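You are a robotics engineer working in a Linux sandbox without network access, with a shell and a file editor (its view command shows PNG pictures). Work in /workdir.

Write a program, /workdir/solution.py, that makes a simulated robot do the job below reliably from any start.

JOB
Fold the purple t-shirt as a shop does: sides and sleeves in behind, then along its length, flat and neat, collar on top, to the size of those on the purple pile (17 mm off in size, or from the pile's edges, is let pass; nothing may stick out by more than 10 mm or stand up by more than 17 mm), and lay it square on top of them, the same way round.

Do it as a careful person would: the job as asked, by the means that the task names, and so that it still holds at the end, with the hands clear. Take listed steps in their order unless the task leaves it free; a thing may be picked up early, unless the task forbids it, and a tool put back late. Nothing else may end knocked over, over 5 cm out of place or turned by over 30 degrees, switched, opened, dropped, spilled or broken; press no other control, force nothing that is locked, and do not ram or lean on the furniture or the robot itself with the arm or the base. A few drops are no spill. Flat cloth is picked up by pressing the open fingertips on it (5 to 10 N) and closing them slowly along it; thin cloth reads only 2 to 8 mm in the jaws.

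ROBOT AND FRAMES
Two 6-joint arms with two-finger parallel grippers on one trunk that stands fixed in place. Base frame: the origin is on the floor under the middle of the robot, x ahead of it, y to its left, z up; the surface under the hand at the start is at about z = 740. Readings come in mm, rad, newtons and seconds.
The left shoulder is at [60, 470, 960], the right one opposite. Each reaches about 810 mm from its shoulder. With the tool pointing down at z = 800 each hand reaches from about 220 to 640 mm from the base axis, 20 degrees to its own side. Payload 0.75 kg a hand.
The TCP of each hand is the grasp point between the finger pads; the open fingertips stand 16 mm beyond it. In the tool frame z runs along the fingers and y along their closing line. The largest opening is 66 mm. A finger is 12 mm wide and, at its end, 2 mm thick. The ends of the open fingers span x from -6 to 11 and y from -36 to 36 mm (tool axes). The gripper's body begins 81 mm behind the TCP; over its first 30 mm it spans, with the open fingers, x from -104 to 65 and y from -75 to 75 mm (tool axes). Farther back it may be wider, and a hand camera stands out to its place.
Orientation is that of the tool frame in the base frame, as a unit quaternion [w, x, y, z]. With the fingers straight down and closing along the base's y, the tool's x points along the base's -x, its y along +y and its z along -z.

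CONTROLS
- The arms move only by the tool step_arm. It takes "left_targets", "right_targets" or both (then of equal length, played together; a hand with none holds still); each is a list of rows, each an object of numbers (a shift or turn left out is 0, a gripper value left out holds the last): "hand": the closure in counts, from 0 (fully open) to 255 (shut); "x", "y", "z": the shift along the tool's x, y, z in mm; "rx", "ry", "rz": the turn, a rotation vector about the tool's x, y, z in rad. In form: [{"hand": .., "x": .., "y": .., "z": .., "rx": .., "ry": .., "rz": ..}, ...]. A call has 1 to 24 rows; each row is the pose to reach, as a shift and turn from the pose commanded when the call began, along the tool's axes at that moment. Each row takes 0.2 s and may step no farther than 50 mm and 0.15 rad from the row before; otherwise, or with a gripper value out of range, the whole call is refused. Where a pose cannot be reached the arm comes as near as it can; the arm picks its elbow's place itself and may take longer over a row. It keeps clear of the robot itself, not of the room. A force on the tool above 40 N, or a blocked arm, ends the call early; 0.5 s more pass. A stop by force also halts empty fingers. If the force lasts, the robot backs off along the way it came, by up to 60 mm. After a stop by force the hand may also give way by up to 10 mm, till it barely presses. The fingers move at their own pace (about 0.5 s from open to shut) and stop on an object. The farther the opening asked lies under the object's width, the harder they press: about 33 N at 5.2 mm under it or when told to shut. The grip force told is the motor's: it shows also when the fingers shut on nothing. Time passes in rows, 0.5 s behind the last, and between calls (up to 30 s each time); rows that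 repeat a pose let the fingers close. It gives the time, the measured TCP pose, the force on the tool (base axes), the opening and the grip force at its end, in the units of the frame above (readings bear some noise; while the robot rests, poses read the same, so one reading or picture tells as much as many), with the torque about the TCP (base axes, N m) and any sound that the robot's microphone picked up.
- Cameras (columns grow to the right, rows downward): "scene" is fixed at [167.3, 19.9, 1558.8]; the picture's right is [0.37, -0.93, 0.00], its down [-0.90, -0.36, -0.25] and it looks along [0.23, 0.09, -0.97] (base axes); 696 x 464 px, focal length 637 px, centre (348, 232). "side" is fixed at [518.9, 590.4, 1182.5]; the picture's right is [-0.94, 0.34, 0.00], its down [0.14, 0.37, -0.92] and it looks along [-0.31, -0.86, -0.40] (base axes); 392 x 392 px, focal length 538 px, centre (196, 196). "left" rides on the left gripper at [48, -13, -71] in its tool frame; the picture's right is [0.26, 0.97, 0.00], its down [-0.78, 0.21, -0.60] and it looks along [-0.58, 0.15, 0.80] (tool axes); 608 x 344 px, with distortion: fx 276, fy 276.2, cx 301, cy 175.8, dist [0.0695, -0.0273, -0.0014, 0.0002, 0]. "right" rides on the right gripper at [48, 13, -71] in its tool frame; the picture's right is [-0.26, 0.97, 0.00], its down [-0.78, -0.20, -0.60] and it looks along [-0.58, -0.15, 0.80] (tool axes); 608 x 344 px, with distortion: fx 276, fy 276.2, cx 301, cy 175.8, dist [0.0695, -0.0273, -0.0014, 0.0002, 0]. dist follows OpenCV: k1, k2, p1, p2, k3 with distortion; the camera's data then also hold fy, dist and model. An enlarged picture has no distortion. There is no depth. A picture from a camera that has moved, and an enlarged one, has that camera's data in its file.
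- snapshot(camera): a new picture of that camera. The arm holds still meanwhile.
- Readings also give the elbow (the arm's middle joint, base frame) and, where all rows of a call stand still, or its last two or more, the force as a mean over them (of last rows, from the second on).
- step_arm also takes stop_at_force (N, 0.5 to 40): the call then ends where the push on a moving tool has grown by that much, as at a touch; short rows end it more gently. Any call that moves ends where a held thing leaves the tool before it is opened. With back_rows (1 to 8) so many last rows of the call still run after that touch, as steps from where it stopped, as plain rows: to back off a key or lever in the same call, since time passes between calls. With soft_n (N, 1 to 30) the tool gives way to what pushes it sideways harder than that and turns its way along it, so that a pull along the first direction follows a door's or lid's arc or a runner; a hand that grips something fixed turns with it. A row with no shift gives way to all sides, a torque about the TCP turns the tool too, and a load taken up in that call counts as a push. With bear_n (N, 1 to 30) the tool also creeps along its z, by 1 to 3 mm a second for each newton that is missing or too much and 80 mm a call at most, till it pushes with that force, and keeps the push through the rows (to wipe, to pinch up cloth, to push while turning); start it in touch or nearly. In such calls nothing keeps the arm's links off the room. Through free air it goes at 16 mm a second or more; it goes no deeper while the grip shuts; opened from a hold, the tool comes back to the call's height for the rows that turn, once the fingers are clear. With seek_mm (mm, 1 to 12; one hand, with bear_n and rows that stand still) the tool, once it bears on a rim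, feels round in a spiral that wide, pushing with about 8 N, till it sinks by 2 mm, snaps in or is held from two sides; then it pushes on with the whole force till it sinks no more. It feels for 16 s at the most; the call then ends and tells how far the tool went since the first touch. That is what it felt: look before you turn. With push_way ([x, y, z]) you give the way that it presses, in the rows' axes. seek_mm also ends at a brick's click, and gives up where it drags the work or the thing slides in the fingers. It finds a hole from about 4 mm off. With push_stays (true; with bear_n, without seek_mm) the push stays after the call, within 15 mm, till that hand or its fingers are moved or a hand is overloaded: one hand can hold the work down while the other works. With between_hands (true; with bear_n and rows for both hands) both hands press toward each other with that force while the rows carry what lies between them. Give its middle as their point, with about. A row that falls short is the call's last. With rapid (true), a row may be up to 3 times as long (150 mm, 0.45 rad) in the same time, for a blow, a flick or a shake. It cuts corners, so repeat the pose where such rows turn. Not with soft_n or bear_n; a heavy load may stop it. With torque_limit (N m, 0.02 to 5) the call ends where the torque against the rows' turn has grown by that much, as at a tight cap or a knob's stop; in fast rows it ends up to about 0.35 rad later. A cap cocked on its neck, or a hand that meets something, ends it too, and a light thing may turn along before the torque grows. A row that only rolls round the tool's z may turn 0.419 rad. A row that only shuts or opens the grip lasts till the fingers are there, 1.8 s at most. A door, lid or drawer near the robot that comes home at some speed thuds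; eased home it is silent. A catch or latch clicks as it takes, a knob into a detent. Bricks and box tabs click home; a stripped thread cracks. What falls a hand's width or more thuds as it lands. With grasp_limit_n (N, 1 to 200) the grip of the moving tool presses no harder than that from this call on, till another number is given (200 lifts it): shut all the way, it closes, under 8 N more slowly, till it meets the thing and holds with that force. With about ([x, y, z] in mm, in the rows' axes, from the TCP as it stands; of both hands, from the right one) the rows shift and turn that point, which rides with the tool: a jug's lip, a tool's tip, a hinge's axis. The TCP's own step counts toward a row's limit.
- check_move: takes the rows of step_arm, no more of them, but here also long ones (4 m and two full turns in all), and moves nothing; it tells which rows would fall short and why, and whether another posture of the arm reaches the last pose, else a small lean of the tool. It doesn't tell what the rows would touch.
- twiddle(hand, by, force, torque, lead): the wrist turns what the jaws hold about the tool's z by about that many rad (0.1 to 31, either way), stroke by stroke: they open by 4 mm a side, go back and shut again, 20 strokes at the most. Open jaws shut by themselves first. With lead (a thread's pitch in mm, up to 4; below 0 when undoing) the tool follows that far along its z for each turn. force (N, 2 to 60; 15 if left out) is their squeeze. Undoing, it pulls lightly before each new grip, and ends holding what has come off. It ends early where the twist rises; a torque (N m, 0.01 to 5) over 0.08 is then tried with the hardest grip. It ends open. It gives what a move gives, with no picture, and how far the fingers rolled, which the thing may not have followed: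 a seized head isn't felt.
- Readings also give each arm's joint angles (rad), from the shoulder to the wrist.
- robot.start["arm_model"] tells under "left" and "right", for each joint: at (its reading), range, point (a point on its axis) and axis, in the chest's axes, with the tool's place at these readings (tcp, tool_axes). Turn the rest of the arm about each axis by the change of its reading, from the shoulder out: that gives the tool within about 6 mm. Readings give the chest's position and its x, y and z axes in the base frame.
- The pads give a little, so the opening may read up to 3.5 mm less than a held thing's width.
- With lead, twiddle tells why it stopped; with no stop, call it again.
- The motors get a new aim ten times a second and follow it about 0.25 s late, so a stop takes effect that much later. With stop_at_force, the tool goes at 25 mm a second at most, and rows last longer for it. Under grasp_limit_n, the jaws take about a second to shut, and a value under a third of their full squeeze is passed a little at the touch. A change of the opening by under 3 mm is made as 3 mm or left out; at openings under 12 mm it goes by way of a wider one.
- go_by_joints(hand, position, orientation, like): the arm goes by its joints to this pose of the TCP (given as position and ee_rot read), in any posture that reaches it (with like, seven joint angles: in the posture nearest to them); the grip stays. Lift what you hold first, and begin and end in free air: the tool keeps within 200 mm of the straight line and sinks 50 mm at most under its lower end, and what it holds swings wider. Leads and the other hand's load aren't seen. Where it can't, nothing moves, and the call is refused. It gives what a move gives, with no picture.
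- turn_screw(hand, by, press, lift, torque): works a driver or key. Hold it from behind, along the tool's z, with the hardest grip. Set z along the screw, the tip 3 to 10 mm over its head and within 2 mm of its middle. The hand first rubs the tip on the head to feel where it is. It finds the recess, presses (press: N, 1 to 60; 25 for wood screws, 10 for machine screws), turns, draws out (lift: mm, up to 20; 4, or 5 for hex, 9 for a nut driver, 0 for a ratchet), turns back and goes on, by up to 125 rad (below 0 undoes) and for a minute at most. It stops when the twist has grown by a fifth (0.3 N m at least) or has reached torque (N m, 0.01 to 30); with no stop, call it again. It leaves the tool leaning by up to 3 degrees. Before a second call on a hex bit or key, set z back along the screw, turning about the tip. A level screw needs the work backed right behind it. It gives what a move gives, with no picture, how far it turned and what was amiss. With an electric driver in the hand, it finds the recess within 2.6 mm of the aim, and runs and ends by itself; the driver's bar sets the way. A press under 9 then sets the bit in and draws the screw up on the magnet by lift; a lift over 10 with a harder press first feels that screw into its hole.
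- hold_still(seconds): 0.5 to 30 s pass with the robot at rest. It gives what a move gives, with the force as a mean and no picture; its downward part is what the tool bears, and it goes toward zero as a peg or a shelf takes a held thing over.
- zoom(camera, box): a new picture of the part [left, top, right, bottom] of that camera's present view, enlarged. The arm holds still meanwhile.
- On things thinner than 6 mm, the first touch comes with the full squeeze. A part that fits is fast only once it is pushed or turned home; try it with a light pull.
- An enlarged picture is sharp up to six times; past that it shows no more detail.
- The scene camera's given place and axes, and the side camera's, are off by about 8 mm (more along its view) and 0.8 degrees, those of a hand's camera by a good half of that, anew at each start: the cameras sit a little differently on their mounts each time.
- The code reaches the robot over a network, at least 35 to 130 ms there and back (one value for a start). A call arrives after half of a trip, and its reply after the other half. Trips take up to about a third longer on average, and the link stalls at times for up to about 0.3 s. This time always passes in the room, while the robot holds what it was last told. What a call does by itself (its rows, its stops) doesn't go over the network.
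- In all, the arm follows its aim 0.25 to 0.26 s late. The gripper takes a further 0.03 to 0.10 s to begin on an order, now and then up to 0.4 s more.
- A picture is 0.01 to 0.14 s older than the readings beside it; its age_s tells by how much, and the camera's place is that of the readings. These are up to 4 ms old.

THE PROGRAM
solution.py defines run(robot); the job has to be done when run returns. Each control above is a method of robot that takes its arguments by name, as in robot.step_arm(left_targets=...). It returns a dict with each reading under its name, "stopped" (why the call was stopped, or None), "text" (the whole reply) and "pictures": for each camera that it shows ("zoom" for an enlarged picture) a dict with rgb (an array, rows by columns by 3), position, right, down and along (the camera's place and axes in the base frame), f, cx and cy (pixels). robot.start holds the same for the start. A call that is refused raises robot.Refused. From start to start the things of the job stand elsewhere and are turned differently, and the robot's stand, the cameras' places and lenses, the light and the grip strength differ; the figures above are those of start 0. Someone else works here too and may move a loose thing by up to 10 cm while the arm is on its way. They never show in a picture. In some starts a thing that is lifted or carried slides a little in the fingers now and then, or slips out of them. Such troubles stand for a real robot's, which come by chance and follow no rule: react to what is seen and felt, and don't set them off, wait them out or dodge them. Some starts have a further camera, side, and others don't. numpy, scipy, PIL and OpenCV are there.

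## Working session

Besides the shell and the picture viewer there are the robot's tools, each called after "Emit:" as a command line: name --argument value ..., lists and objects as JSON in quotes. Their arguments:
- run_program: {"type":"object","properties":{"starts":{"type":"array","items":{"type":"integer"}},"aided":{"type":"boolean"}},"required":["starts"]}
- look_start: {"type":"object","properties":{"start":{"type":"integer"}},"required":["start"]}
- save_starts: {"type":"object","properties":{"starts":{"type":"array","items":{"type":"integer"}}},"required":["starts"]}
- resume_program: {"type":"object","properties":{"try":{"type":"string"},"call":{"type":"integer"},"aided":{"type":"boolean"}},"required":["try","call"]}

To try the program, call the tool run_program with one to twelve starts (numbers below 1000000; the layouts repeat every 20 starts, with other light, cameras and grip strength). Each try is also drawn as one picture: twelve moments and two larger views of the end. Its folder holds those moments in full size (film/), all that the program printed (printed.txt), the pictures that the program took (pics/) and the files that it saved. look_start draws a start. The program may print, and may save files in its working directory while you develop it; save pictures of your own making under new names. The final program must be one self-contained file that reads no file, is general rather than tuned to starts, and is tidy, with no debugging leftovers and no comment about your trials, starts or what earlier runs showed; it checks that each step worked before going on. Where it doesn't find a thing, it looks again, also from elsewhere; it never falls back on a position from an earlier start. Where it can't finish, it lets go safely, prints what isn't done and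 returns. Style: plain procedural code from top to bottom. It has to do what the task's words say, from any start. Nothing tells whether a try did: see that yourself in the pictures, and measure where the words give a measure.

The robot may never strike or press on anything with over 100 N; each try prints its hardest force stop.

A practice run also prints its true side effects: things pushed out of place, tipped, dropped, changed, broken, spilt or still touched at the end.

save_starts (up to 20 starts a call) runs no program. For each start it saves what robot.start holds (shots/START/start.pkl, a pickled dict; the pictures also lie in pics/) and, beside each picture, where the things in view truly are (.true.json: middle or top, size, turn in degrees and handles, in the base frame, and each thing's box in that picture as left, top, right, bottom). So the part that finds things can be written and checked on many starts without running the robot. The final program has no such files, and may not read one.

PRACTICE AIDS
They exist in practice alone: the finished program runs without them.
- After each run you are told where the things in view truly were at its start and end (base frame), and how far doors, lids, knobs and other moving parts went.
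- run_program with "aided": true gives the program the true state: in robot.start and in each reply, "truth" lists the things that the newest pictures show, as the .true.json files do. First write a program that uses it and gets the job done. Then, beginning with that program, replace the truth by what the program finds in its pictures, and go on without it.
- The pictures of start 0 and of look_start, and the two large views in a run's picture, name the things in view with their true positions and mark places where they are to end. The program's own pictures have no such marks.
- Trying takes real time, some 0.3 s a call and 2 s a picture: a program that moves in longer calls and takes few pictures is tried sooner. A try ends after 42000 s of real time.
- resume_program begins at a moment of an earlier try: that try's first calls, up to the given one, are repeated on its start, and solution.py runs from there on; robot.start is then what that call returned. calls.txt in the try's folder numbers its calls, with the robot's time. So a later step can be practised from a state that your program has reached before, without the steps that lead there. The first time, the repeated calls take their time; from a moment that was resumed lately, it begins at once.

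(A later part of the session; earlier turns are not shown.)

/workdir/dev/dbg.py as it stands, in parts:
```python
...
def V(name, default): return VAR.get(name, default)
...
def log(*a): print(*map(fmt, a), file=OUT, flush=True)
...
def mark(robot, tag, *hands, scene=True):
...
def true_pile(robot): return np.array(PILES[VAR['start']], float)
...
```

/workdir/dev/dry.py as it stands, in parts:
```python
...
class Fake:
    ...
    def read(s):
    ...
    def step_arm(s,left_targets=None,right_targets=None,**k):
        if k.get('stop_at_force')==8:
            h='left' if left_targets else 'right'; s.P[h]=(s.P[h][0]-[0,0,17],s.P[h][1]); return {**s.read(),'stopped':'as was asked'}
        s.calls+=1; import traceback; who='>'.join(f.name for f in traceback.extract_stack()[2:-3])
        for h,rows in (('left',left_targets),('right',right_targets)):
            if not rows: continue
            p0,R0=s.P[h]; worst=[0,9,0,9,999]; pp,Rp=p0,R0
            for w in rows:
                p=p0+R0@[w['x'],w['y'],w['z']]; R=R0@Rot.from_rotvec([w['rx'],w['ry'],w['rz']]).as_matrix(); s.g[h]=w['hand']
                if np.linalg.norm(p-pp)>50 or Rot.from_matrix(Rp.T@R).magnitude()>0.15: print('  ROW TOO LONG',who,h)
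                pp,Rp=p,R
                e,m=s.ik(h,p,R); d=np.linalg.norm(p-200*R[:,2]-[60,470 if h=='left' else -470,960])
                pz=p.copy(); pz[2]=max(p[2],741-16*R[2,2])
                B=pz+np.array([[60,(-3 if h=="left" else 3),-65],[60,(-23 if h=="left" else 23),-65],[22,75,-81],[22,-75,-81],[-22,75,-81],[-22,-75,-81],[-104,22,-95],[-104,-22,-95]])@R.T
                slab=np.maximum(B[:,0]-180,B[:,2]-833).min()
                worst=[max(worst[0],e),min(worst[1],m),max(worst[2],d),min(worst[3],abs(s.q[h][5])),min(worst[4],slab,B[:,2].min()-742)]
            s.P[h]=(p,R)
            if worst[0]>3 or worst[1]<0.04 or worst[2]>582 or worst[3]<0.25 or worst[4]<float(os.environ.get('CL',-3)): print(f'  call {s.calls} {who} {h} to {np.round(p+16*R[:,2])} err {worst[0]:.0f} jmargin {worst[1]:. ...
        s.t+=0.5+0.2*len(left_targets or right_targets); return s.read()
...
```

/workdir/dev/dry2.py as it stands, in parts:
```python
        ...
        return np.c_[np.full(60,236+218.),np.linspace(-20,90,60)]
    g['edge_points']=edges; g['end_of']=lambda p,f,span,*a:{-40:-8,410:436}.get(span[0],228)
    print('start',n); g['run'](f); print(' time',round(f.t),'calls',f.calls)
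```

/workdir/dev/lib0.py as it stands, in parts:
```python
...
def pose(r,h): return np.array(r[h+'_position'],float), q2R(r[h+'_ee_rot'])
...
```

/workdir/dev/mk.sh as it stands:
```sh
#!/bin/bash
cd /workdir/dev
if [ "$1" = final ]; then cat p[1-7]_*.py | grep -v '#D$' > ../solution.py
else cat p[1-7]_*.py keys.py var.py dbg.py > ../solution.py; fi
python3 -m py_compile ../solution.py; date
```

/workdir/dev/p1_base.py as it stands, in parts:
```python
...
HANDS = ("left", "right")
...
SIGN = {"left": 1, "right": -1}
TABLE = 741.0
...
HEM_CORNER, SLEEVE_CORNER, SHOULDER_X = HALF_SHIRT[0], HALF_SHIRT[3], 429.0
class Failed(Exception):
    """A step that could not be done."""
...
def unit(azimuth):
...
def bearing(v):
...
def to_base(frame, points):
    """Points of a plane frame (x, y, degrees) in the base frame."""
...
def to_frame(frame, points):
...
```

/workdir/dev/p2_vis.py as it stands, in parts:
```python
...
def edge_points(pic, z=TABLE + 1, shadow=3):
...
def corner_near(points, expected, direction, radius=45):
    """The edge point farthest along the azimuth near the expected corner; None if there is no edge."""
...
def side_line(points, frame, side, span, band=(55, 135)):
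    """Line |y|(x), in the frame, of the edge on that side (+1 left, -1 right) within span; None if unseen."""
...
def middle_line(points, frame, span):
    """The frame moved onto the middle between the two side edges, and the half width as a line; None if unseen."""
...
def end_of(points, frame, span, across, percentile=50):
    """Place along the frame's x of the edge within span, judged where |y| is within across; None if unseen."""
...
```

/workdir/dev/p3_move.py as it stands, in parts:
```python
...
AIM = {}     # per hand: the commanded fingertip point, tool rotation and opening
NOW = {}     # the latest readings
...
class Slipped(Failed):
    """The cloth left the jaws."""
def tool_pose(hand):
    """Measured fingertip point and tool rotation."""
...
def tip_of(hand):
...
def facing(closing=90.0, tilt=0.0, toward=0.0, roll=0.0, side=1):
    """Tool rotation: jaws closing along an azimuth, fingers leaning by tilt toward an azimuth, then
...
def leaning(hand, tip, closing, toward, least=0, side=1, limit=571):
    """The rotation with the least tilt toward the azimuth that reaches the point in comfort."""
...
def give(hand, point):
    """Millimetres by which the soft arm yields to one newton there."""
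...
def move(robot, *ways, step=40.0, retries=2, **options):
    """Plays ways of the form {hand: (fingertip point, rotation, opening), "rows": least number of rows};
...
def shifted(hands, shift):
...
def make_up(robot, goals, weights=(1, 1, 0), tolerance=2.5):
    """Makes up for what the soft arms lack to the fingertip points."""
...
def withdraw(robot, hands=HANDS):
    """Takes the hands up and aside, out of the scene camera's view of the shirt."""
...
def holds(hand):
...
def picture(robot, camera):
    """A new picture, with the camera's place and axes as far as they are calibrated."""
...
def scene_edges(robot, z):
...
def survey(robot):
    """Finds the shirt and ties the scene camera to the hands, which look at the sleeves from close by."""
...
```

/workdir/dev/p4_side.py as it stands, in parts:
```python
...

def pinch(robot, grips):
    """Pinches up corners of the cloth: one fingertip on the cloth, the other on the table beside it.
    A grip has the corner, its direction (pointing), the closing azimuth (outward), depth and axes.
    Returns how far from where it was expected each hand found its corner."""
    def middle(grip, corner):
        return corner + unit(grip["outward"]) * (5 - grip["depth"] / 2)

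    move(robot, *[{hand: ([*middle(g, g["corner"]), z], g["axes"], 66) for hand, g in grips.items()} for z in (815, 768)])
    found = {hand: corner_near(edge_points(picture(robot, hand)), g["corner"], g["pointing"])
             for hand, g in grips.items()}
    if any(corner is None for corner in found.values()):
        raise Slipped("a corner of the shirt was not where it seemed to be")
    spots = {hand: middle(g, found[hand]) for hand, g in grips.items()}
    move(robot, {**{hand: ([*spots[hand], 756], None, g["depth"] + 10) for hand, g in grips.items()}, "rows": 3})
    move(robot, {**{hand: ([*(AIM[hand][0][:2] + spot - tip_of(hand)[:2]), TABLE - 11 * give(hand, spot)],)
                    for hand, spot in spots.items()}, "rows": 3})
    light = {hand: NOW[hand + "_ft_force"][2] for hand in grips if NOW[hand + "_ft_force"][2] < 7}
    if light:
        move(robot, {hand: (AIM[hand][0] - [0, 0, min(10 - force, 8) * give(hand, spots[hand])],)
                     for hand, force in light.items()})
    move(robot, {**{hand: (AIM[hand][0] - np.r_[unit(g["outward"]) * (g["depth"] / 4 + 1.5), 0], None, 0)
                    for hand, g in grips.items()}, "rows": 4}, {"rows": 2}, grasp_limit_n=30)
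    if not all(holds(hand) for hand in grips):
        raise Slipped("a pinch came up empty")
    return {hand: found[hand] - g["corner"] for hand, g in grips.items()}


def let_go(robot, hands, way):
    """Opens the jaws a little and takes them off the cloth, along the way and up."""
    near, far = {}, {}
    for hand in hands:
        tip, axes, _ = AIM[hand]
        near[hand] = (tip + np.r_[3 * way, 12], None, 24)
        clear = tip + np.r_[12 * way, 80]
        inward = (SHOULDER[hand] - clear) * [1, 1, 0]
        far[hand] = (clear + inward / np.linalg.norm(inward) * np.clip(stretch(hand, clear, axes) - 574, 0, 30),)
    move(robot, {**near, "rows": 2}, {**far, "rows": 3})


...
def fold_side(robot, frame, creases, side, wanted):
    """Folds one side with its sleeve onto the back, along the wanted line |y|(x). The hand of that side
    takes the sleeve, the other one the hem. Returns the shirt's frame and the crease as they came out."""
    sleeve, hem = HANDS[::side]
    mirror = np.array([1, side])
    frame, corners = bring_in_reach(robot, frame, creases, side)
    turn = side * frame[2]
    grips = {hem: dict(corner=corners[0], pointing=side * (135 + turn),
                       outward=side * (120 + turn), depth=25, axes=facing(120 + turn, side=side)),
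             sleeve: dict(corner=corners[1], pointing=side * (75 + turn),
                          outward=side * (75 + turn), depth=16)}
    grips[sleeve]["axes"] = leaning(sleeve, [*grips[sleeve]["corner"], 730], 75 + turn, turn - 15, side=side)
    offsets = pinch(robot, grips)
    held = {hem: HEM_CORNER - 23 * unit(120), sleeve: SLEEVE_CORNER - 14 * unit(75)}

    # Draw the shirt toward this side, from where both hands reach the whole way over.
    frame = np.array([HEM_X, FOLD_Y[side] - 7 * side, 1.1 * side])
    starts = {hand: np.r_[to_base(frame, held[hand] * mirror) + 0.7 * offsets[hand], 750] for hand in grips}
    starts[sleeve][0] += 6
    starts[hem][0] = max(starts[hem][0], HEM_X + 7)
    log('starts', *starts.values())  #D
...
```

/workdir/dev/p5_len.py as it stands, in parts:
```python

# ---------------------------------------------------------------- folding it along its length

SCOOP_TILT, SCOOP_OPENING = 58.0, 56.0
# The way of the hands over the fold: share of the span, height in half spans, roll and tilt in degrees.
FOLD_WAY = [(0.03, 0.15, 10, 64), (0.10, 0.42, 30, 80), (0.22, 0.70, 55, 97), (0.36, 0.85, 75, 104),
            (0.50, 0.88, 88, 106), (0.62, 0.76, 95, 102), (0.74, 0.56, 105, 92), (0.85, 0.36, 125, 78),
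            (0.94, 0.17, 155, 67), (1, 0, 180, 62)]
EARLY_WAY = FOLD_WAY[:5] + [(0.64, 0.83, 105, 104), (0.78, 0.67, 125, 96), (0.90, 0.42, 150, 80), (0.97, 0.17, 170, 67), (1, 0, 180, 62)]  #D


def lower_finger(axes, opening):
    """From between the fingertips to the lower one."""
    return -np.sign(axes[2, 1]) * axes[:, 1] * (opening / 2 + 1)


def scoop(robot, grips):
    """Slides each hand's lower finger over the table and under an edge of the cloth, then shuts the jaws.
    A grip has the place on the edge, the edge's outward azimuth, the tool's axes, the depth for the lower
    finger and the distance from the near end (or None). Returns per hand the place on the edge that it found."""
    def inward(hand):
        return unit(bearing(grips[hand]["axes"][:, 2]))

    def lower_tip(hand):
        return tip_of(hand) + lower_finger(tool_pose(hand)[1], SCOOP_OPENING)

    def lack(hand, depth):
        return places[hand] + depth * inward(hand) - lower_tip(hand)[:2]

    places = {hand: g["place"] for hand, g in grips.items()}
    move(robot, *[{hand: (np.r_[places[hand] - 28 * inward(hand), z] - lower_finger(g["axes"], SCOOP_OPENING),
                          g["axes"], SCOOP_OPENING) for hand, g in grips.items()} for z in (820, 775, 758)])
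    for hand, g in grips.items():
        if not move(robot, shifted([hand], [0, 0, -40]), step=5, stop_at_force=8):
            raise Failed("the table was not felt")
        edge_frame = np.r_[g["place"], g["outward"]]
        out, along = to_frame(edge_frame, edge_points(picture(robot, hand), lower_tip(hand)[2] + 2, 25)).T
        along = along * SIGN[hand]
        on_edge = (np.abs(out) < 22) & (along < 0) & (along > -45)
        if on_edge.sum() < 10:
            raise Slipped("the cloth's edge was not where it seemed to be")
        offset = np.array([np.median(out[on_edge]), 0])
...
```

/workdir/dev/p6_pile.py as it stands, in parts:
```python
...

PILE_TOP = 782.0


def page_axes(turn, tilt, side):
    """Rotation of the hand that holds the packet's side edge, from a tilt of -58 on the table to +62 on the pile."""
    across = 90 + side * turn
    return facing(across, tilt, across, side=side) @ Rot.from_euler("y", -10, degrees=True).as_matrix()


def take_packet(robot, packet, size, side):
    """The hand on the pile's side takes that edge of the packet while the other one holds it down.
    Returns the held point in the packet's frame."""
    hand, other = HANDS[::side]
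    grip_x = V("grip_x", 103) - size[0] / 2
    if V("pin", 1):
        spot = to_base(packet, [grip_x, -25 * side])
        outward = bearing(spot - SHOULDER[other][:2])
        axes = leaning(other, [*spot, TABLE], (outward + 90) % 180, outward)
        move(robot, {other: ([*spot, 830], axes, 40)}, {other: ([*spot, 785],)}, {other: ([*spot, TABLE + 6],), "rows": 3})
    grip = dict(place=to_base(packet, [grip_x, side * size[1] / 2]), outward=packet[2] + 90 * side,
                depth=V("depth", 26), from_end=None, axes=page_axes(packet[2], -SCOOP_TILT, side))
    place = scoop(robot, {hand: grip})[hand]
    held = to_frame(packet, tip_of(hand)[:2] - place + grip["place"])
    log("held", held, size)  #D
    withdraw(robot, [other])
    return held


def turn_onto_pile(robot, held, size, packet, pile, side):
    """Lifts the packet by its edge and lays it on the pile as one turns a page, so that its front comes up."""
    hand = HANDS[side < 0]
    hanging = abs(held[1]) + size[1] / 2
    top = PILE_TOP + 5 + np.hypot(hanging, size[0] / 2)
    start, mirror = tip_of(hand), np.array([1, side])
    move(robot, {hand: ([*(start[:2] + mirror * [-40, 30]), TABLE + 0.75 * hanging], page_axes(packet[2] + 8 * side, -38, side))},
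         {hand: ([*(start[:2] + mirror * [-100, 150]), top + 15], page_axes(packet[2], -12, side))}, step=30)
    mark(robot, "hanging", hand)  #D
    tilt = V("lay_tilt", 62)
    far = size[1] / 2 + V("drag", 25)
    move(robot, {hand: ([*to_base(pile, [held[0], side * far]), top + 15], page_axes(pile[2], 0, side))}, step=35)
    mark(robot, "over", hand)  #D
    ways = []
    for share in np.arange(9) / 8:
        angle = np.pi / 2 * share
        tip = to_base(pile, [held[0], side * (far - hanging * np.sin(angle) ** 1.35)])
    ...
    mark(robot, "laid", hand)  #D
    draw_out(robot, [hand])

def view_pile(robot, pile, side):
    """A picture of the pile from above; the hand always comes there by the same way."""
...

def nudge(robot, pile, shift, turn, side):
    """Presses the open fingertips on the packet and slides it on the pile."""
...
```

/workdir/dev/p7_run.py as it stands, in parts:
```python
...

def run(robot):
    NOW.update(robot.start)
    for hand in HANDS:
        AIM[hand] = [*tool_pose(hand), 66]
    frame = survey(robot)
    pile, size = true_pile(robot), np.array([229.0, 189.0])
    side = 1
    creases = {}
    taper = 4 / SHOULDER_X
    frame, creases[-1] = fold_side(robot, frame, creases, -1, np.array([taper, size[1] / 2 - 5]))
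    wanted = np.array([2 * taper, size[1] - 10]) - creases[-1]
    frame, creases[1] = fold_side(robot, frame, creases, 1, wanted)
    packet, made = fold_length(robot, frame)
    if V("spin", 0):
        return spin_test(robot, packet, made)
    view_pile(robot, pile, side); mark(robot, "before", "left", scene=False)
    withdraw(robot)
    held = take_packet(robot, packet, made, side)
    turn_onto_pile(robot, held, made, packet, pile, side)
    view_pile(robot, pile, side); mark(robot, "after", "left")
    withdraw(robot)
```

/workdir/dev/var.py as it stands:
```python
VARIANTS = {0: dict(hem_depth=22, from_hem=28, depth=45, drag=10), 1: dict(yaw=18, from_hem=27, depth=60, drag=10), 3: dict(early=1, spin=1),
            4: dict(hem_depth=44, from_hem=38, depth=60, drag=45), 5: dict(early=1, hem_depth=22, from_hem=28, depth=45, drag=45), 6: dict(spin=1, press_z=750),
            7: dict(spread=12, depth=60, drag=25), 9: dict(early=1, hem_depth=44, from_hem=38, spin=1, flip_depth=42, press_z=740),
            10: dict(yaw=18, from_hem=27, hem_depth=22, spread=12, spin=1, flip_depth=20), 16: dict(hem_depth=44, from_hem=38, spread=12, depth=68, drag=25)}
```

```bash
cd /workdir/dev && python3 - <<'E'
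s=open('p4_side.py').read()
old=s[s.index('def pinch('):s.index('def let_go(')]
new='''def pinch(robot, grips):
    """Pinches up the cloth at its edge: one fingertip on the cloth, the other on the table beside it.
    A grip has the place on the edge, a function that finds it among edge points, the closing azimuth (outward),
    depth and axes. Returns how far from where it was expected each hand found its place."""
    def middle(grip, place):
        return place + unit(grip["outward"]) * (5 - grip["depth"] / 2)

    move(robot, *[{hand: ([*middle(g, g["place"]), z], g["axes"], 66) for hand, g in grips.items()} for z in (815, 768)])
    found = {hand: g["find"](edge_points(picture(robot, hand))) for hand, g in grips.items()}
    if any(place is None for place in found.values()):
        raise Slipped("the shirt's edge was not where it seemed to be")
    spots = {hand: middle(g, found[hand]) for hand, g in grips.items()}
    move(robot, {**{hand: ([*spots[hand], 756], None, g["depth"] + 10) for hand, g in grips.items()}, "rows": 3})
    move(robot, {**{hand: ([*(AIM[hand][0][:2] + spot - tip_of(hand)[:2]), TABLE - 11 * give(hand, spot)],)
                    for hand, spot in spots.items()}, "rows": 3})
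    light = {hand: NOW[hand + "_ft_force"][2] for hand in grips if NOW[hand + "_ft_force"][2] < 7}
    if light:
        move(robot, {hand: (AIM[hand][0] - [0, 0, min(10 - force, 8) * give(hand, spots[hand])],)
                     for hand, force in light.items()})
    move(robot, {**{hand: (AIM[hand][0] - np.r_[unit(g["outward"]) * (g["depth"] / 4 + 1.5), 0], None, 0)
                    for hand, g in grips.items()}, "rows": 4}, {"rows": 2}, grasp_limit_n=30)
    if not all(holds(hand) for hand in grips):
        raise Slipped("a pinch came up empty")
    return {hand: found[hand] - g["place"] for hand, g in grips.items()}


'''
s=s.replace(old,new)
old=s[s.index('    grips = {hem: dict(corner'):s.index('    offsets = pinch(')]
new='''    grips = {hem: dict(place=corners[0], find=lambda points: corner_near(points, corners[0], side * (135 + turn)),
                       outward=side * (120 + turn), depth=25, axes=facing(120 + turn, side=side)),
             sleeve: dict(place=corners[1], find=lambda points: corner_near(points, corners[1], side * (75 + turn)),
                          outward=side * (75 + turn), depth=16,
                          axes=leaning(sleeve, [*corners[1], 730], 75 + turn, turn - 15, side=side))}
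'''
s=s.replace(old,new)
open('p4_side.py','w').write(s)

open('p5_len.py','w').write('''
# ---------------------------------------------------------------- folding it along its length

def hem_grip(frame, hem, half, side):
    """A pinch on the hem, in the middle of that side's flap; the hand leans outward to make room for the other."""
    across = half - V("inset", 38)

    def find(points):
        edge = side_line(points, frame, side, (hem + 8, hem + 70), (half - 24, half + 24))
        if edge is None:
            return None
        y = np.polyval(edge, hem + 30) - half + across
        x = end_of(points[side * to_frame(frame, points)[:, 1] > 0], frame, (hem - 26, hem + 26), (y - 14, y + 14))
        log("hem", side, x, hem, y, across)  #D
        return None if x is None else to_base(frame, [x, side * y])

    closing = V("closing", 162) + side * frame[2]
    axes = facing(closing, 30, closing + 90, side=side) @ Rot.from_euler("x", side * V("pitch", 0), degrees=True).as_matrix()
    return dict(place=to_base(frame, [hem, side * across]), find=find, outward=side * closing, depth=V("hem_depth", 28), axes=axes)


def hem_axes(turn, side, forward):
    """Rotation of a hand that carries the hem, its wrist tipped toward the collar by so many degrees."""
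    return (Rot.from_euler("yz", [forward, turn], degrees=True).as_matrix()
            @ facing(V("carry", 175), 30 + forward / 3, V("carry", 175) + 90, side=side))


def fold_length(robot, frame):
    """Takes the hem with both hands, draws the shirt closer and lays the hem on the collar.
    Returns the packet's frame (its middle and the direction of its collar) and its size."""
    points = scene_edges(robot, TABLE + 5)
    frame, half = middle_line(points, frame, (30, 400))
    hem, collar = end_of(points, frame, (-40, 50), (0, 75)), end_of(points, frame, (410, 490), (0, 75), 92)
    log("strip", frame, np.polyval(half, [0, 215, 430]) * 2, hem, collar)  #D
    grips = {hand: hem_grip(frame, hem, np.polyval(half, 30), side) for hand, side in SIGN.items()}
    offsets = pinch(robot, grips)
    held = {hand: to_frame(frame, tip_of(hand)[:2] - offsets[hand]) for hand in HANDS}
    log("held", *held.values(), *offsets.values())  #D
    depth = V("hem_depth", 28) - 3
    free = (collar - hem) / 2 - depth
    apex = TABLE + V("apex", 0.92) * free

    def way(x, z, forward):
        return {hand: ([*(to_base(frame, [x, held[hand][1] + V("spread", 3) * side]) + 0.7 * offsets[hand]), z],
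                       hem_axes(frame[2], side, forward)) for hand, side in SIGN.items()}

    back = to_frame(frame, [V("back", 150), frame[1]])[0]
    move(robot, shifted(HANDS, [6, 0, 35]), way(hem + depth + 10, TABLE + 0.7 * free, -5), way(hem, apex - 10, -5), way(back, apex, -5), step=30)
    mark(robot, "drawn")  #D
    points = scene_edges(robot, TABLE + 5)
    drawn = end_of(points, frame, (collar - 260, collar + 10), (0, 75), 99)
    seen = middle_line(points, frame, (drawn - 170, drawn - 35))
    frame = seen[0]
    collar = end_of(points, frame, (drawn - 40, drawn + 15), (0, 75), 92)
    log("drawn", frame, collar)  #D
    end = collar - V("short", 6) - depth
    foot = end - free
    move(robot, way(foot, apex, 0), step=30)
    mark(robot, "apex")  #D
    move(robot, *[way(foot + share * free, TABLE + 22 + height * (apex - TABLE - 22), 15 * share)
                  for share, height in ((0.25, 0.92), (0.55, 0.64), (0.8, 0.32), (1, 0))], step=25)
    make_up(robot, {hand: pose[0] for hand, pose in way(end, TABLE + 22, 15).items()}, (1, 1, 1), tolerance=4)
    mark(robot, "hem_laid")  #D
    move(robot, {**{hand: (AIM[hand][0] + [0, 0, 3], None, 24) for hand in HANDS}, "rows": 2})
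    move(robot, shifted(HANDS, [V("sweep", 25), 0, 8]), shifted(HANDS, [V("sweep", 25) - 10, 0, 80]), step=20)
    withdraw(robot)

    points = scene_edges(robot, TABLE + 8)
    mark(robot, "packet")  #D
    seen = middle_line(points, frame, (collar - 195, collar - 35))
    fold = end_of(points, frame, (collar - 290, collar - 150), (0, 70))
    if seen is None or fold is None:
        raise Failed("the fold along the length did not come out")
    frame, half = seen
    far = end_of(points, frame, (collar - 40, collar + 50), (0, 85), 92)
    middle = (fold + far) / 2
    log("packet", frame, fold, far - collar, far - fold, 2 * np.polyval(half, [fold, far]))  #D
    return np.r_[to_base(frame, [middle, 0]), frame[2]], np.array([far - fold, 2 * np.polyval(half, middle)])
''')

s=open('p6_pile.py').read()
s=s.replace('''PILE_TOP = 782.0

''','''PILE_TOP = 782.0
SCOOP_TILT, SCOOP_OPENING = 58.0, 56.0


def lower_finger(axes, opening):
    """From between the fingertips to the lower one."""
    return -np.sign(axes[2, 1]) * axes[:, 1] * (opening / 2 + 1)


def scoop(robot, hand, place, outward, axes, depth):
    """Slides the lower finger over the table and under an edge of the cloth, then shuts the jaws.
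    Returns the place on the edge that the hand found."""
    inward = unit(bearing(axes[:, 2]))

    def lower_tip():
        return tip_of(hand) + lower_finger(tool_pose(hand)[1], SCOOP_OPENING)

    def advance(depth, rise):
        return {hand: (AIM[hand][0] + np.r_[place + depth * inward - lower_tip()[:2], rise],)}

    move(robot, *[{hand: (np.r_[place - 30 * inward, z] - lower_finger(axes, SCOOP_OPENING), axes, SCOOP_OPENING)}
                  for z in (820, 775, 760)])
    free_gap = NOW[hand + "_finger_gap"]
    for _ in range(5):
        move(robot, shifted([hand], [0, 0, -25]), step=5, stop_at_force=8)
        if NOW[hand + "_finger_gap"] < free_gap - 0.25:
            break
    else:
        raise Failed("the table was not felt")
    edge_frame = np.r_[place, outward]
    out, along = to_frame(edge_frame, edge_points(picture(robot, hand), lower_tip()[2] + 2, 25)).T
    on_edge = (np.abs(out) < 24) & (np.abs(along) < 45)
    if on_edge.sum() < 10:
        raise Slipped("the cloth's edge was not where it seemed to be")
    place = to_base(edge_frame, [np.median(out[on_edge]), 0])
    log("edge", place - edge_frame[:2], lower_tip())  #D

    # A finger pushed along the table digs in, so it only skims, and rises once it is under the cloth.
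    for _ in range(5):
        if not move(robot, advance(10, -V("dip", 1)), advance(depth + 3, 4), step=5, stop_at_force=25):
            break
        move(robot, shifted([hand], [0, 0, 2]))
    log("scoop", to_frame([*place, bearing(inward)], lower_tip()[:2]), lower_tip()[2])  #D
    mark(robot, "under", hand)  #D
    move(robot, {hand: ([*(lower_tip()[:2] + 4 * inward), tip_of(hand)[2] - 4], None, 0), "rows": 4}, {"rows": 2}, grasp_limit_n=30)
    mark(robot, "scooped", hand)  #D
    if not holds(hand):
        raise Slipped("the fingers did not get under the cloth")
    return place


def draw_out(robot, hand):
    """Lifts the upper finger off the cloth and draws the lower one out from under it."""
    move(robot, {hand: (AIM[hand][0] - lower_finger(AIM[hand][1], 24), None, 32), "rows": 3})
    back = -unit(bearing(AIM[hand][1][:, 2]))
    move(robot, shifted([hand], np.r_[85 * back, 0]), shifted([hand], np.r_[95 * back, 60]), step=18)

''')
old=s[s.index('    grip = dict(place=to_base(packet'):s.index('    log("held", held, size)')]
new='''    place = to_base(packet, [grip_x, side * size[1] / 2])
    found = scoop(robot, hand, place, packet[2] + 90 * side, page_axes(packet[2], -SCOOP_TILT, side), V("depth", 50))
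    held = to_frame(packet, tip_of(hand)[:2] - found + place)
'''
s=s.replace(old,new).replace('draw_out(robot, [hand])','draw_out(robot, hand)')
s=s[:s.index('def nudge(')]+'''def pat(robot, packet, size, side):
    hand = HANDS[side < 0]
    for x in V("pats", ()):
        for y in (-45, 45):
            spot = to_base(packet, [x - size[0] / 2, y])
            move(robot, {hand: ([*spot, 800], facing(90 + packet[2]), 45)}, {hand: ([*spot, 742],), "rows": 3}, {hand: ([*spot, 800],)})
    if V("pats", ()):
        withdraw(robot, [hand])
        mark(robot, "patted")
'''
open('p6_pile.py','w').write(s)
open('p7_run.py','w').write('''

def run(robot):
    NOW.update(robot.start)
    for hand in HANDS:
        AIM[hand] = [*tool_pose(hand), 66]
    frame = survey(robot)
    pile, size = true_pile(robot), np.array([229.0, 189.0])
    side = 1
    creases = {}
    taper = 4 / SHOULDER_X
    frame, creases[-1] = fold_side(robot, frame, creases, -1, np.array([taper, size[1] / 2 - 4.5]))
    wanted = np.array([2 * taper, size[1] - 9]) - creases[-1]
    frame, creases[1] = fold_side(robot, frame, creases, 1, wanted)
    packet, made = fold_length(robot, frame)
    pat(robot, packet, made, side)
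    held = take_packet(robot, packet, made, side)
    turn_onto_pile(robot, held, made, packet, pile, side)
    view_pile(robot, pile, side); mark(robot, "after", "left")
    withdraw(robot)
''')
open('var.py','w').write('''VARIANTS = {0: dict(depth=45, drag=10), 1: dict(hem_depth=34, depth=60, drag=10, pats=(12,)), 3: dict(pitch=6, apex=0.85, sweep=10),
            4: dict(hem_depth=23, depth=60, drag=45, apex=1.0), 5: dict(pitch=6, hem_depth=23, depth=45, drag=45, sweep=40), 6: dict(inset=46, sweep=40, pats=(12,)),
            7: dict(spread=8, depth=60, drag=25, apex=0.85), 9: dict(inset=30, hem_depth=34, pitch=6, apex=1.0, depth=68),
            10: dict(carry=162, sweep=10, pats=(12, 110)), 16: dict(pitch=6, depth=68, drag=25)}
''')
s=open('dry2.py').read()
s=s.replace("g['end_of']=lambda p,f,span,*a:{-40:-8,410:436}.get(span[0],228)","""E=iter([-8,436,-8,-8,275,275,52,275]); g['end_of']=lambda p,f,span,*a:next(E)""")
open('dry2.py','w').write(s)
s=open('dry.py').read()
s=s.replace("return {**s.read(),'stopped':'as was asked'}","return {**s.read(),'stopped':'as was asked',h+'_finger_gap':54}")
open('dry.py','w').write(s)
E
python3 - <<'E'
import sys; sys.path.insert(0,'/workdir/dev')
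g={}; exec(open('/workdir/dev/p1_base.py').read()+open('/workdir/dev/p3_move.py').read(),g)
import numpy as np
R=g['Rot']
for side in (1,-1):
    A=g['facing'](162,30,252,side=side); print(np.round(A.T,2))
    print('pitch',np.round((A@R.from_euler('x',side*6,degrees=True).as_matrix()).T,2))
print(np.round((R.from_euler('yz',[15,0],degrees=True).as_matrix()@g['facing'](175,35,265)).T,2))
E
./mk.sh; CL=3 python3 dry2.py 0 9 4
```

```text
[[-0.27 -0.82  0.5 ]
 [-0.95  0.31  0.  ]
 [-0.15 -0.48 -0.87]]
pitch [[-0.27 -0.82  0.5 ]
 [-0.96  0.26 -0.09]
 [-0.05 -0.51 -0.86]]
[[-0.27  0.82  0.5 ]
 [ 0.95  0.31 -0.  ]
 [-0.15  0.48 -0.87]]
pitch [[-0.27  0.82  0.5 ]
 [ 0.96  0.26  0.09]
 [-0.05  0.51 -0.86]]
[[ 0.08 -0.82  0.57]
 [-0.96  0.09  0.26]
 [-0.26 -0.57 -0.78]]
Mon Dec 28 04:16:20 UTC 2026
start 0
  call 30 run>fold_side>withdraw left to [280. 310. 950.] err 0 jmargin 0.35 wrist 543 q6 0.25 clear 117
  call 39 run>fold_length left to [502.  58. 846.] err 0 jmargin 0.09 wrist 582 q6 1.20 clear 49
  call 39 run>fold_length right to [504. -43. 846.] err 1 jmargin 0.00 wrist 597 q6 1.28 clear 49
  call 46 run>turn_onto_pile left to [309. 197. 976.] err 0 jmargin 0.63 wrist 383 q6 0.23 clear 49
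 time 113 calls 52
start 9
  call 30 run>fold_side>withdraw left to [280. 310. 950.] err 0 jmargin 0.35 wrist 543 q6 0.25 clear 117
  call 33 run>fold_length>pinch left to [246.  60. 733.] err 0 jmargin 0.65 wrist 361 q6 0.33 clear -4
  call 33 run>fold_length>pinch right to [249. -54. 733.] err 0 jmargin 0.64 wrist 370 q6 0.35 clear -3
  call 34 run>fold_length>pinch left to [256.  57. 733.] err 0 jmargin 0.64 wrist 369 q6 0.33 clear -4
  call 34 run>fold_length>pinch right to [258. -51. 733.] err 0 jmargin 0.62 wrist 378 q6 0.36 clear -1
  call 39 run>fold_length right to [498. -49. 846.] err 0 jmargin 0.06 wrist 588 q6 1.24 clear 49
  call 46 run>turn_onto_pile left to [314. 175. 959.] err 0 jmargin 0.58 wrist 402 q6 0.21 clear 43
 time 113 calls 52
start 4
  call 30 run>fold_side>withdraw left to [280. 310. 950.] err 0 jmargin 0.35 wrist 543 q6 0.25 clear 117
  call 39 run>fold_length left to [507.  59. 846.] err 0 jmargin 0.07 wrist 586 q6 1.22 clear 49
  call 39 run>fold_length right to [509. -44. 846.] err 3 jmargin 0.00 wrist 600 q6 1.30 clear 49
  call 46 run>turn_onto_pile left to [312. 183. 965.] err 0 jmargin 0.60 wrist 395 q6 0.21 clear 45
 time 112 calls 52
```

```bash
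cd /workdir/dev && python3 - <<'E'
s=open('p5_len.py').read()
s=s.replace('''    move(robot, shifted(HANDS, [V("sweep", 25), 0, 8]), shifted(HANDS, [V("sweep", 25) - 10, 0, 80]), step=20)
''','''    move(robot, way(end + V("sweep", 25), AIM["left"][0][2] + 6, 6), way(end + V("sweep", 25) - 10, 850, 0), step=20)
''')
s=s.replace('''    move(robot, shifted(HANDS, [6, 0, 35]), way(hem + depth + 10, TABLE + 0.7 * free, -5), way(hem, apex - 10, -5), way(back, apex, -5), step=30)
''','''    move(robot, shifted(HANDS, [6, 0, 35]), way(hem + depth + 10, TABLE + 0.7 * free, -5), way(hem, apex - 10, -5), step=30)
    try:
        move(robot, way(back, apex, -5), step=30)
    except Failed as e:
        log("BACK", str(e))
''')
s=s.replace('V("closing", 162)','(162 - V("pitch", 0) * 1.3)')
open('p5_len.py','w').write(s)
E
./mk.sh; CL=3 python3 dry2.py 9 4
```

```text
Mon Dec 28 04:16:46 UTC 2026
start 9
  call 30 run>fold_side>withdraw left to [280. 310. 950.] err 0 jmargin 0.35 wrist 543 q6 0.25 clear 117
  call 33 run>fold_length>pinch left to [246.  59. 733.] err 0 jmargin 0.63 wrist 372 q6 0.41 clear -1
  call 34 run>fold_length>pinch left to [255.  54. 733.] err 0 jmargin 0.62 wrist 381 q6 0.42 clear 2
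  call 47 run>turn_onto_pile left to [314. 175. 959.] err 0 jmargin 0.58 wrist 402 q6 0.21 clear 43
 time 113 calls 53
start 4
  call 30 run>fold_side>withdraw left to [280. 310. 950.] err 0 jmargin 0.35 wrist 543 q6 0.25 clear 117
  call 47 run>turn_onto_pile left to [312. 183. 965.] err 0 jmargin 0.60 wrist 395 q6 0.21 clear 45
 time 113 calls 53
```

Emit:
run_program --starts '[0,1,3,4,5,6,7,9,10,16]' --aided true

```text
start 0: the program ran to its end; ended at 127 s after 128 calls; force stops 0; side effects: none; picture: runs/018_start0/film.png
truly, at the start (base frame, mm): purple t-shirt middle [431.0, 20.0, 742.0], its own corners (two of the hem, then the upper outer ends) [[200.0, -147.0, 742.0], [200.0, 186.0, 742.0], [546.0, 272.0, 743.0], [546.0, -232.0, 743.0]], the middle of its top edge [634.0, 20.0, 742.0], 100% lying open; folded purple t-shirt middle [380.0, 494.0, 771.0], turned -59.0 degrees; folded purple t-shirt middle [392.0, 489.0, 750.0], turned -62.0 degrees
truly, at the end (base frame, mm): purple t-shirt middle [349.0, 490.0, 801.0], its own corners (two of the hem, then the upper outer ends) [[404.0, 540.0, 783.0], [443.0, 538.0, 787.0], [337.0, 540.0, 806.0], [401.0, 463.0, 805.0]], the middle of its top edge [428.0, 566.0, 783.0], 25% lying open; folded purple t-shirt middle [380.0, 494.0, 771.0], turned -59.0 degrees; folded purple t-shirt middle [392.0, 489.0, 750.0], turned -62.0 degrees; confetti tube middle [570.0, -474.0, 845.0], turned -95.0 degrees
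SHORT 71.5 ['fold_length', 'pinch']
SHORT 72.2 ['fold_length', 'pinch']

start 1: the program ran to its end; ended at 133 s after 130 calls; force stops 0; side effects: none; picture: runs/018_start1/film.png
truly, at the start (base frame, mm): purple t-shirt middle [431.0, 20.0, 742.0], its own corners (two of the hem, then the upper outer ends) [[200.0, -147.0, 742.0], [200.0, 186.0, 742.0], [546.0, 272.0, 743.0], [546.0, -232.0, 743.0]], the middle of its top edge [634.0, 20.0, 742.0], 100% lying open; folded purple t-shirt middle [449.0, 488.0, 771.0], turned -88.0 degrees; folded purple t-shirt middle [460.0, 482.0, 750.0], turned -90.0 degrees
truly, at the end (base frame, mm): purple t-shirt middle [442.0, 493.0, 798.0], its own corners (two of the hem, then the upper outer ends) [[503.0, 542.0, 783.0], [551.0, 472.0, 793.0], [465.0, 542.0, 796.0], [459.0, 453.0, 801.0]], the middle of its top edge [538.0, 522.0, 789.0], 26% lying open; folded purple t-shirt middle [449.0, 488.0, 771.0], turned -88.0 degrees; folded purple t-shirt middle [460.0, 482.0, 750.0], turned -90.0 degrees; confetti tube middle [570.0, -474.0, 845.0], turned -95.0 degrees; confetti tube middle [575.0, -557.0, 845.0], turned -88.0 degrees

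start 3: the program ran to its end; ended at 71 s after 68 calls; force stops 3, the hardest at 46 N; side effects: wk tee is still touched; picture: runs/018_start3/film.png
truly, at the start (base frame, mm): purple t-shirt middle [431.0, 20.0, 742.0], its own corners (two of the hem, then the upper outer ends) [[200.0, -147.0, 742.0], [200.0, 186.0, 742.0], [546.0, 272.0, 743.0], [546.0, -232.0, 743.0]], the middle of its top edge [634.0, 20.0, 742.0], 100% lying open; folded purple t-shirt middle [357.0, 418.0, 771.0], turned -108.0 degrees; confetti tube middle [570.0, -474.0, 845.0], turned -95.0 degrees; folded purple t-shirt middle [363.0, 409.0, 750.0], turned -111.0 degrees
truly, at the end (base frame, mm): purple t-shirt middle [460.0, 12.0, 748.0], its own corners (two of the hem, then the upper outer ends) [[238.0, -27.0, 753.0], [246.0, 29.0, 763.0], [572.0, -46.0, 759.0], [560.0, 58.0, 759.0]], the middle of its top edge [660.0, 20.0, 742.0], 51% lying open; folded purple t-shirt middle [363.0, 409.0, 750.0], turned -111.0 degrees; folded purple t-shirt middle [357.0, 418.0, 771.0], turned -108.0 degrees
STOP 68.7 ['fold_length', 'pinch'] stopped in row 3 (left hand): the force on the tool passed its limit a
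STOP 69.8 ['fold_length', 'pinch'] stopped in row 2 (left hand): the force on the tool passed its limit a
STOP 70.8 ['fold_length', 'pinch'] stopped in row 1 (left hand): the force on the tool passed its limit a
FAILED an arm was stopped: stopped in row 1 (left hand): the force on the tool passed its limit at 46 N (the readings are from after the stop) (hand on the robot's body); the commanded pose is now the measured one

start 4: the program ran to its end; ended at 26 s after 28 calls; force stops 0; side effects: wk tee is still touched; picture: runs/018_start4/film.png
truly, at the start (base frame, mm): purple t-shirt middle [431.0, 20.0, 742.0], its own corners (two of the hem, then the upper outer ends) [[200.0, -147.0, 742.0], [200.0, 186.0, 742.0], [546.0, 272.0, 743.0], [546.0, -232.0, 743.0]], the middle of its top edge [634.0, 20.0, 742.0], 100% lying open; confetti tube middle [570.0, -474.0, 845.0], turned -95.0 degrees; folded purple t-shirt middle [319.0, 380.0, 771.0], turned -68.0 degrees; folded purple t-shirt middle [332.0, 377.0, 750.0], turned -70.0 degrees; bubble tub middle [568.0, -467.0, 1172.0], turned -89.0 degrees; confetti tube middle [575.0, -557.0, 845.0], turned -88.0 degrees
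truly, at the end (base frame, mm): purple t-shirt middle [464.0, 83.0, 742.0], its own corners (two of the hem, then the upper outer ends) [[246.0, -77.0, 744.0], [222.0, 235.0, 742.0], [562.0, 341.0, 742.0], [594.0, -150.0, 741.0]], the middle of its top edge [665.0, 95.0, 742.0], 100% lying open; confetti tube middle [570.0, -474.0, 845.0], turned -95.0 degrees; confetti tube middle [575.0, -557.0, 845.0], turned -88.0 degrees; party game box middle [585.0, -493.0, 515.0], turned -91.0 degrees
FAILED a pinch came up empty

start 5: the program ran to its end; ended at 73 s after 68 calls; force stops 0; side effects: wk tee is still touched; picture: runs/018_start5/film.png
truly, at the start (base frame, mm): purple t-shirt middle [431.0, 20.0, 742.0], its own corners (two of the hem, then the upper outer ends) [[200.0, -147.0, 742.0], [200.0, 186.0, 742.0], [546.0, 272.0, 743.0], [546.0, -232.0, 743.0]], the middle of its top edge [634.0, 20.0, 742.0], 100% lying open; folded purple t-shirt middle [416.0, 475.0, 771.0], turned -118.0 degrees; folded purple t-shirt middle [420.0, 468.0, 750.0], turned -121.0 degrees
truly, at the end (base frame, mm): purple t-shirt middle [464.0, 12.0, 746.0], its own corners (two of the hem, then the upper outer ends) [[247.0, -32.0, 753.0], [250.0, 44.0, 755.0], [580.0, -26.0, 763.0], [562.0, 53.0, 757.0]], the middle of its top edge [664.0, 13.0, 742.0], 55% lying open; folded purple t-shirt middle [420.0, 468.0, 750.0], turned -121.0 degrees; folded purple t-shirt middle [416.0, 475.0, 771.0], turned -118.0 degrees
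SHORT 70.4 ['fold_length', 'pinch']
SHORT 71.2 ['fold_length', 'pinch']
FAILED a pinch came up empty

start 6: the program ran to its end; ended at 141 s after 135 calls; force stops 0; side effects: none; picture: runs/018_start6/film.png
truly, at the start (base frame, mm): purple t-shirt middle [431.0, 20.0, 742.0], its own corners (two of the hem, then the upper outer ends) [[200.0, -147.0, 742.0], [200.0, 186.0, 742.0], [546.0, 272.0, 743.0], [546.0, -232.0, 743.0]], the middle of its top edge [634.0, 20.0, 742.0], 100% lying open; folded purple t-shirt middle [321.0, 401.0, 771.0], turned -94.0 degrees; folded purple t-shirt middle [331.0, 388.0, 750.0], turned -97.0 degrees; confetti tube middle [570.0, -474.0, 845.0], turned -95.0 degrees
truly, at the end (base frame, mm): purple t-shirt middle [314.0, 427.0, 801.0], its own corners (two of the hem, then the upper outer ends) [[378.0, 451.0, 783.0], [395.0, 386.0, 785.0], [340.0, 456.0, 800.0], [331.0, 373.0, 796.0]], the middle of its top edge [423.0, 429.0, 783.0], 24% lying open; folded purple t-shirt middle [321.0, 401.0, 771.0], turned -94.0 degrees; folded purple t-shirt middle [331.0, 388.0, 750.0], turned -97.0 degrees; confetti tube middle [570.0, -474.0, 845.0], turned -95.0 degrees; confetti tube middle [575.0, -557.0, 845.0], turned -88.0 degrees
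SHORT 73.4 ['fold_length', 'pinch']
SHORT 74.2 ['fold_length', 'pinch']

start 7: the program ran to its end; ended at 123 s after 127 calls; force stops 0; side effects: none; picture: runs/018_start7/film.png
truly, at the start (base frame, mm): purple t-shirt middle [431.0, 20.0, 742.0], its own corners (two of the hem, then the upper outer ends) [[200.0, -147.0, 742.0], [200.0, 186.0, 742.0], [546.0, 272.0, 743.0], [546.0, -232.0, 743.0]], the middle of its top edge [634.0, 20.0, 742.0], 100% lying open; confetti tube middle [570.0, -474.0, 845.0], turned -95.0 degrees; folded purple t-shirt middle [378.0, 486.0, 771.0], turned -71.0 degrees
truly, at the end (base frame, mm): purple t-shirt middle [380.0, 493.0, 795.0], its own corners (two of the hem, then the upper outer ends) [[408.0, 548.0, 783.0], [486.0, 484.0, 786.0], [400.0, 545.0, 797.0], [427.0, 454.0, 806.0]], the middle of its top edge [474.0, 551.0, 782.0], 29% lying open; folded purple t-shirt middle [378.0, 486.0, 771.0], turned -71.0 degrees; folded purple t-shirt middle [391.0, 485.0, 750.0], turned -73.0 degrees; confetti tube middle [570.0, -474.0, 845.0], turned -95.0 degrees

start 9: the program ran to its end; ended at 132 s after 109 calls; force stops 0; side effects: none; picture: runs/018_start9/film.png
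truly, at the start (base frame, mm): purple t-shirt middle [431.0, 20.0, 742.0], its own corners (two of the hem, then the upper outer ends) [[200.0, -147.0, 742.0], [200.0, 186.0, 742.0], [546.0, 272.0, 743.0], [546.0, -232.0, 743.0]], the middle of its top edge [634.0, 20.0, 742.0], 100% lying open; folded purple t-shirt middle [361.0, 522.0, 771.0], turned -75.0 degrees; folded purple t-shirt middle [374.0, 524.0, 750.0], turned -77.0 degrees; confetti tube middle [570.0, -474.0, 845.0], turned -95.0 degrees
truly, at the end (base frame, mm): purple t-shirt middle [361.0, 529.0, 796.0], its own corners (two of the hem, then the upper outer ends) [[414.0, 613.0, 783.0], [471.0, 523.0, 790.0], [372.0, 583.0, 794.0], [395.0, 489.0, 797.0]], the middle of its top edge [455.0, 575.0, 784.0], 28% lying open; folded purple t-shirt middle [361.0, 522.0, 771.0], turned -75.0 degrees; folded purple t-shirt middle [374.0, 524.0, 750.0], turned -77.0 degrees; confetti tube middle [570.0, -474.0, 845.0], turned -95.0 degrees; confetti tube middle [575.0, -557.0, 845.0], turned -88.0 degrees

start 10: the program ran to its end; ended at 96 s after 83 calls; force stops 0; side effects: none; picture: runs/018_start10/film.png
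truly, at the start (base frame, mm): purple t-shirt middle [431.0, 20.0, 742.0], its own corners (two of the hem, then the upper outer ends) [[200.0, -147.0, 742.0], [200.0, 186.0, 742.0], [546.0, 272.0, 743.0], [546.0, -232.0, 743.0]], the middle of its top edge [634.0, 20.0, 742.0], 100% lying open; folded purple t-shirt middle [385.0, 513.0, 771.0], turned -82.0 degrees; folded purple t-shirt middle [399.0, 512.0, 750.0], turned -85.0 degrees; bubble tub middle [568.0, -467.0, 1172.0], turned -89.0 degrees
truly, at the end (base frame, mm): purple t-shirt middle [379.0, -7.0, 751.0], its own corners (two of the hem, then the upper outer ends) [[500.0, -43.0, 748.0], [480.0, 9.0, 744.0], [412.0, -55.0, 754.0], [396.0, 37.0, 753.0]], the middle of its top edge [489.0, -8.0, 742.0], 28% lying open; confetti tube middle [570.0, -474.0, 845.0], turned -95.0 degrees; bubble tub middle [568.0, -467.0, 1172.0], turned -89.0 degrees; confetti tube middle [575.0, -557.0, 845.0], turned -88.0 degrees
SHORT 95.9 ['_run_code', 'pat']
FAILED a pose was out of reach

start 16: the program ran to its end; ended at 76 s after 76 calls; force stops 0; side effects: none; picture: runs/018_start16/film.png
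truly, at the start (base frame, mm): purple t-shirt middle [431.0, 20.0, 742.0], its own corners (two of the hem, then the upper outer ends) [[200.0, -147.0, 742.0], [200.0, 186.0, 742.0], [546.0, 272.0, 743.0], [546.0, -232.0, 743.0]], the middle of its top edge [634.0, 20.0, 742.0], 100% lying open; folded purple t-shirt middle [376.0, 406.0, 771.0], turned -72.0 degrees; folded purple t-shirt middle [389.0, 406.0, 750.0], turned -75.0 degrees
truly, at the end (base frame, mm): purple t-shirt middle [462.0, 8.0, 747.0], its own corners (two of the hem, then the upper outer ends) [[239.0, -32.0, 749.0], [251.0, 15.0, 754.0], [581.0, -36.0, 764.0], [564.0, 50.0, 759.0]], the middle of its top edge [661.0, 12.0, 742.0], 53% lying open; folded purple t-shirt middle [376.0, 406.0, 771.0], turned -72.0 degrees; folded purple t-shirt middle [389.0, 406.0, 750.0], turned -75.0 degrees
SHORT 73.2 ['fold_length', 'pinch']
SHORT 74.1 ['fold_length', 'pinch']
FAILED a pinch came up empty
```

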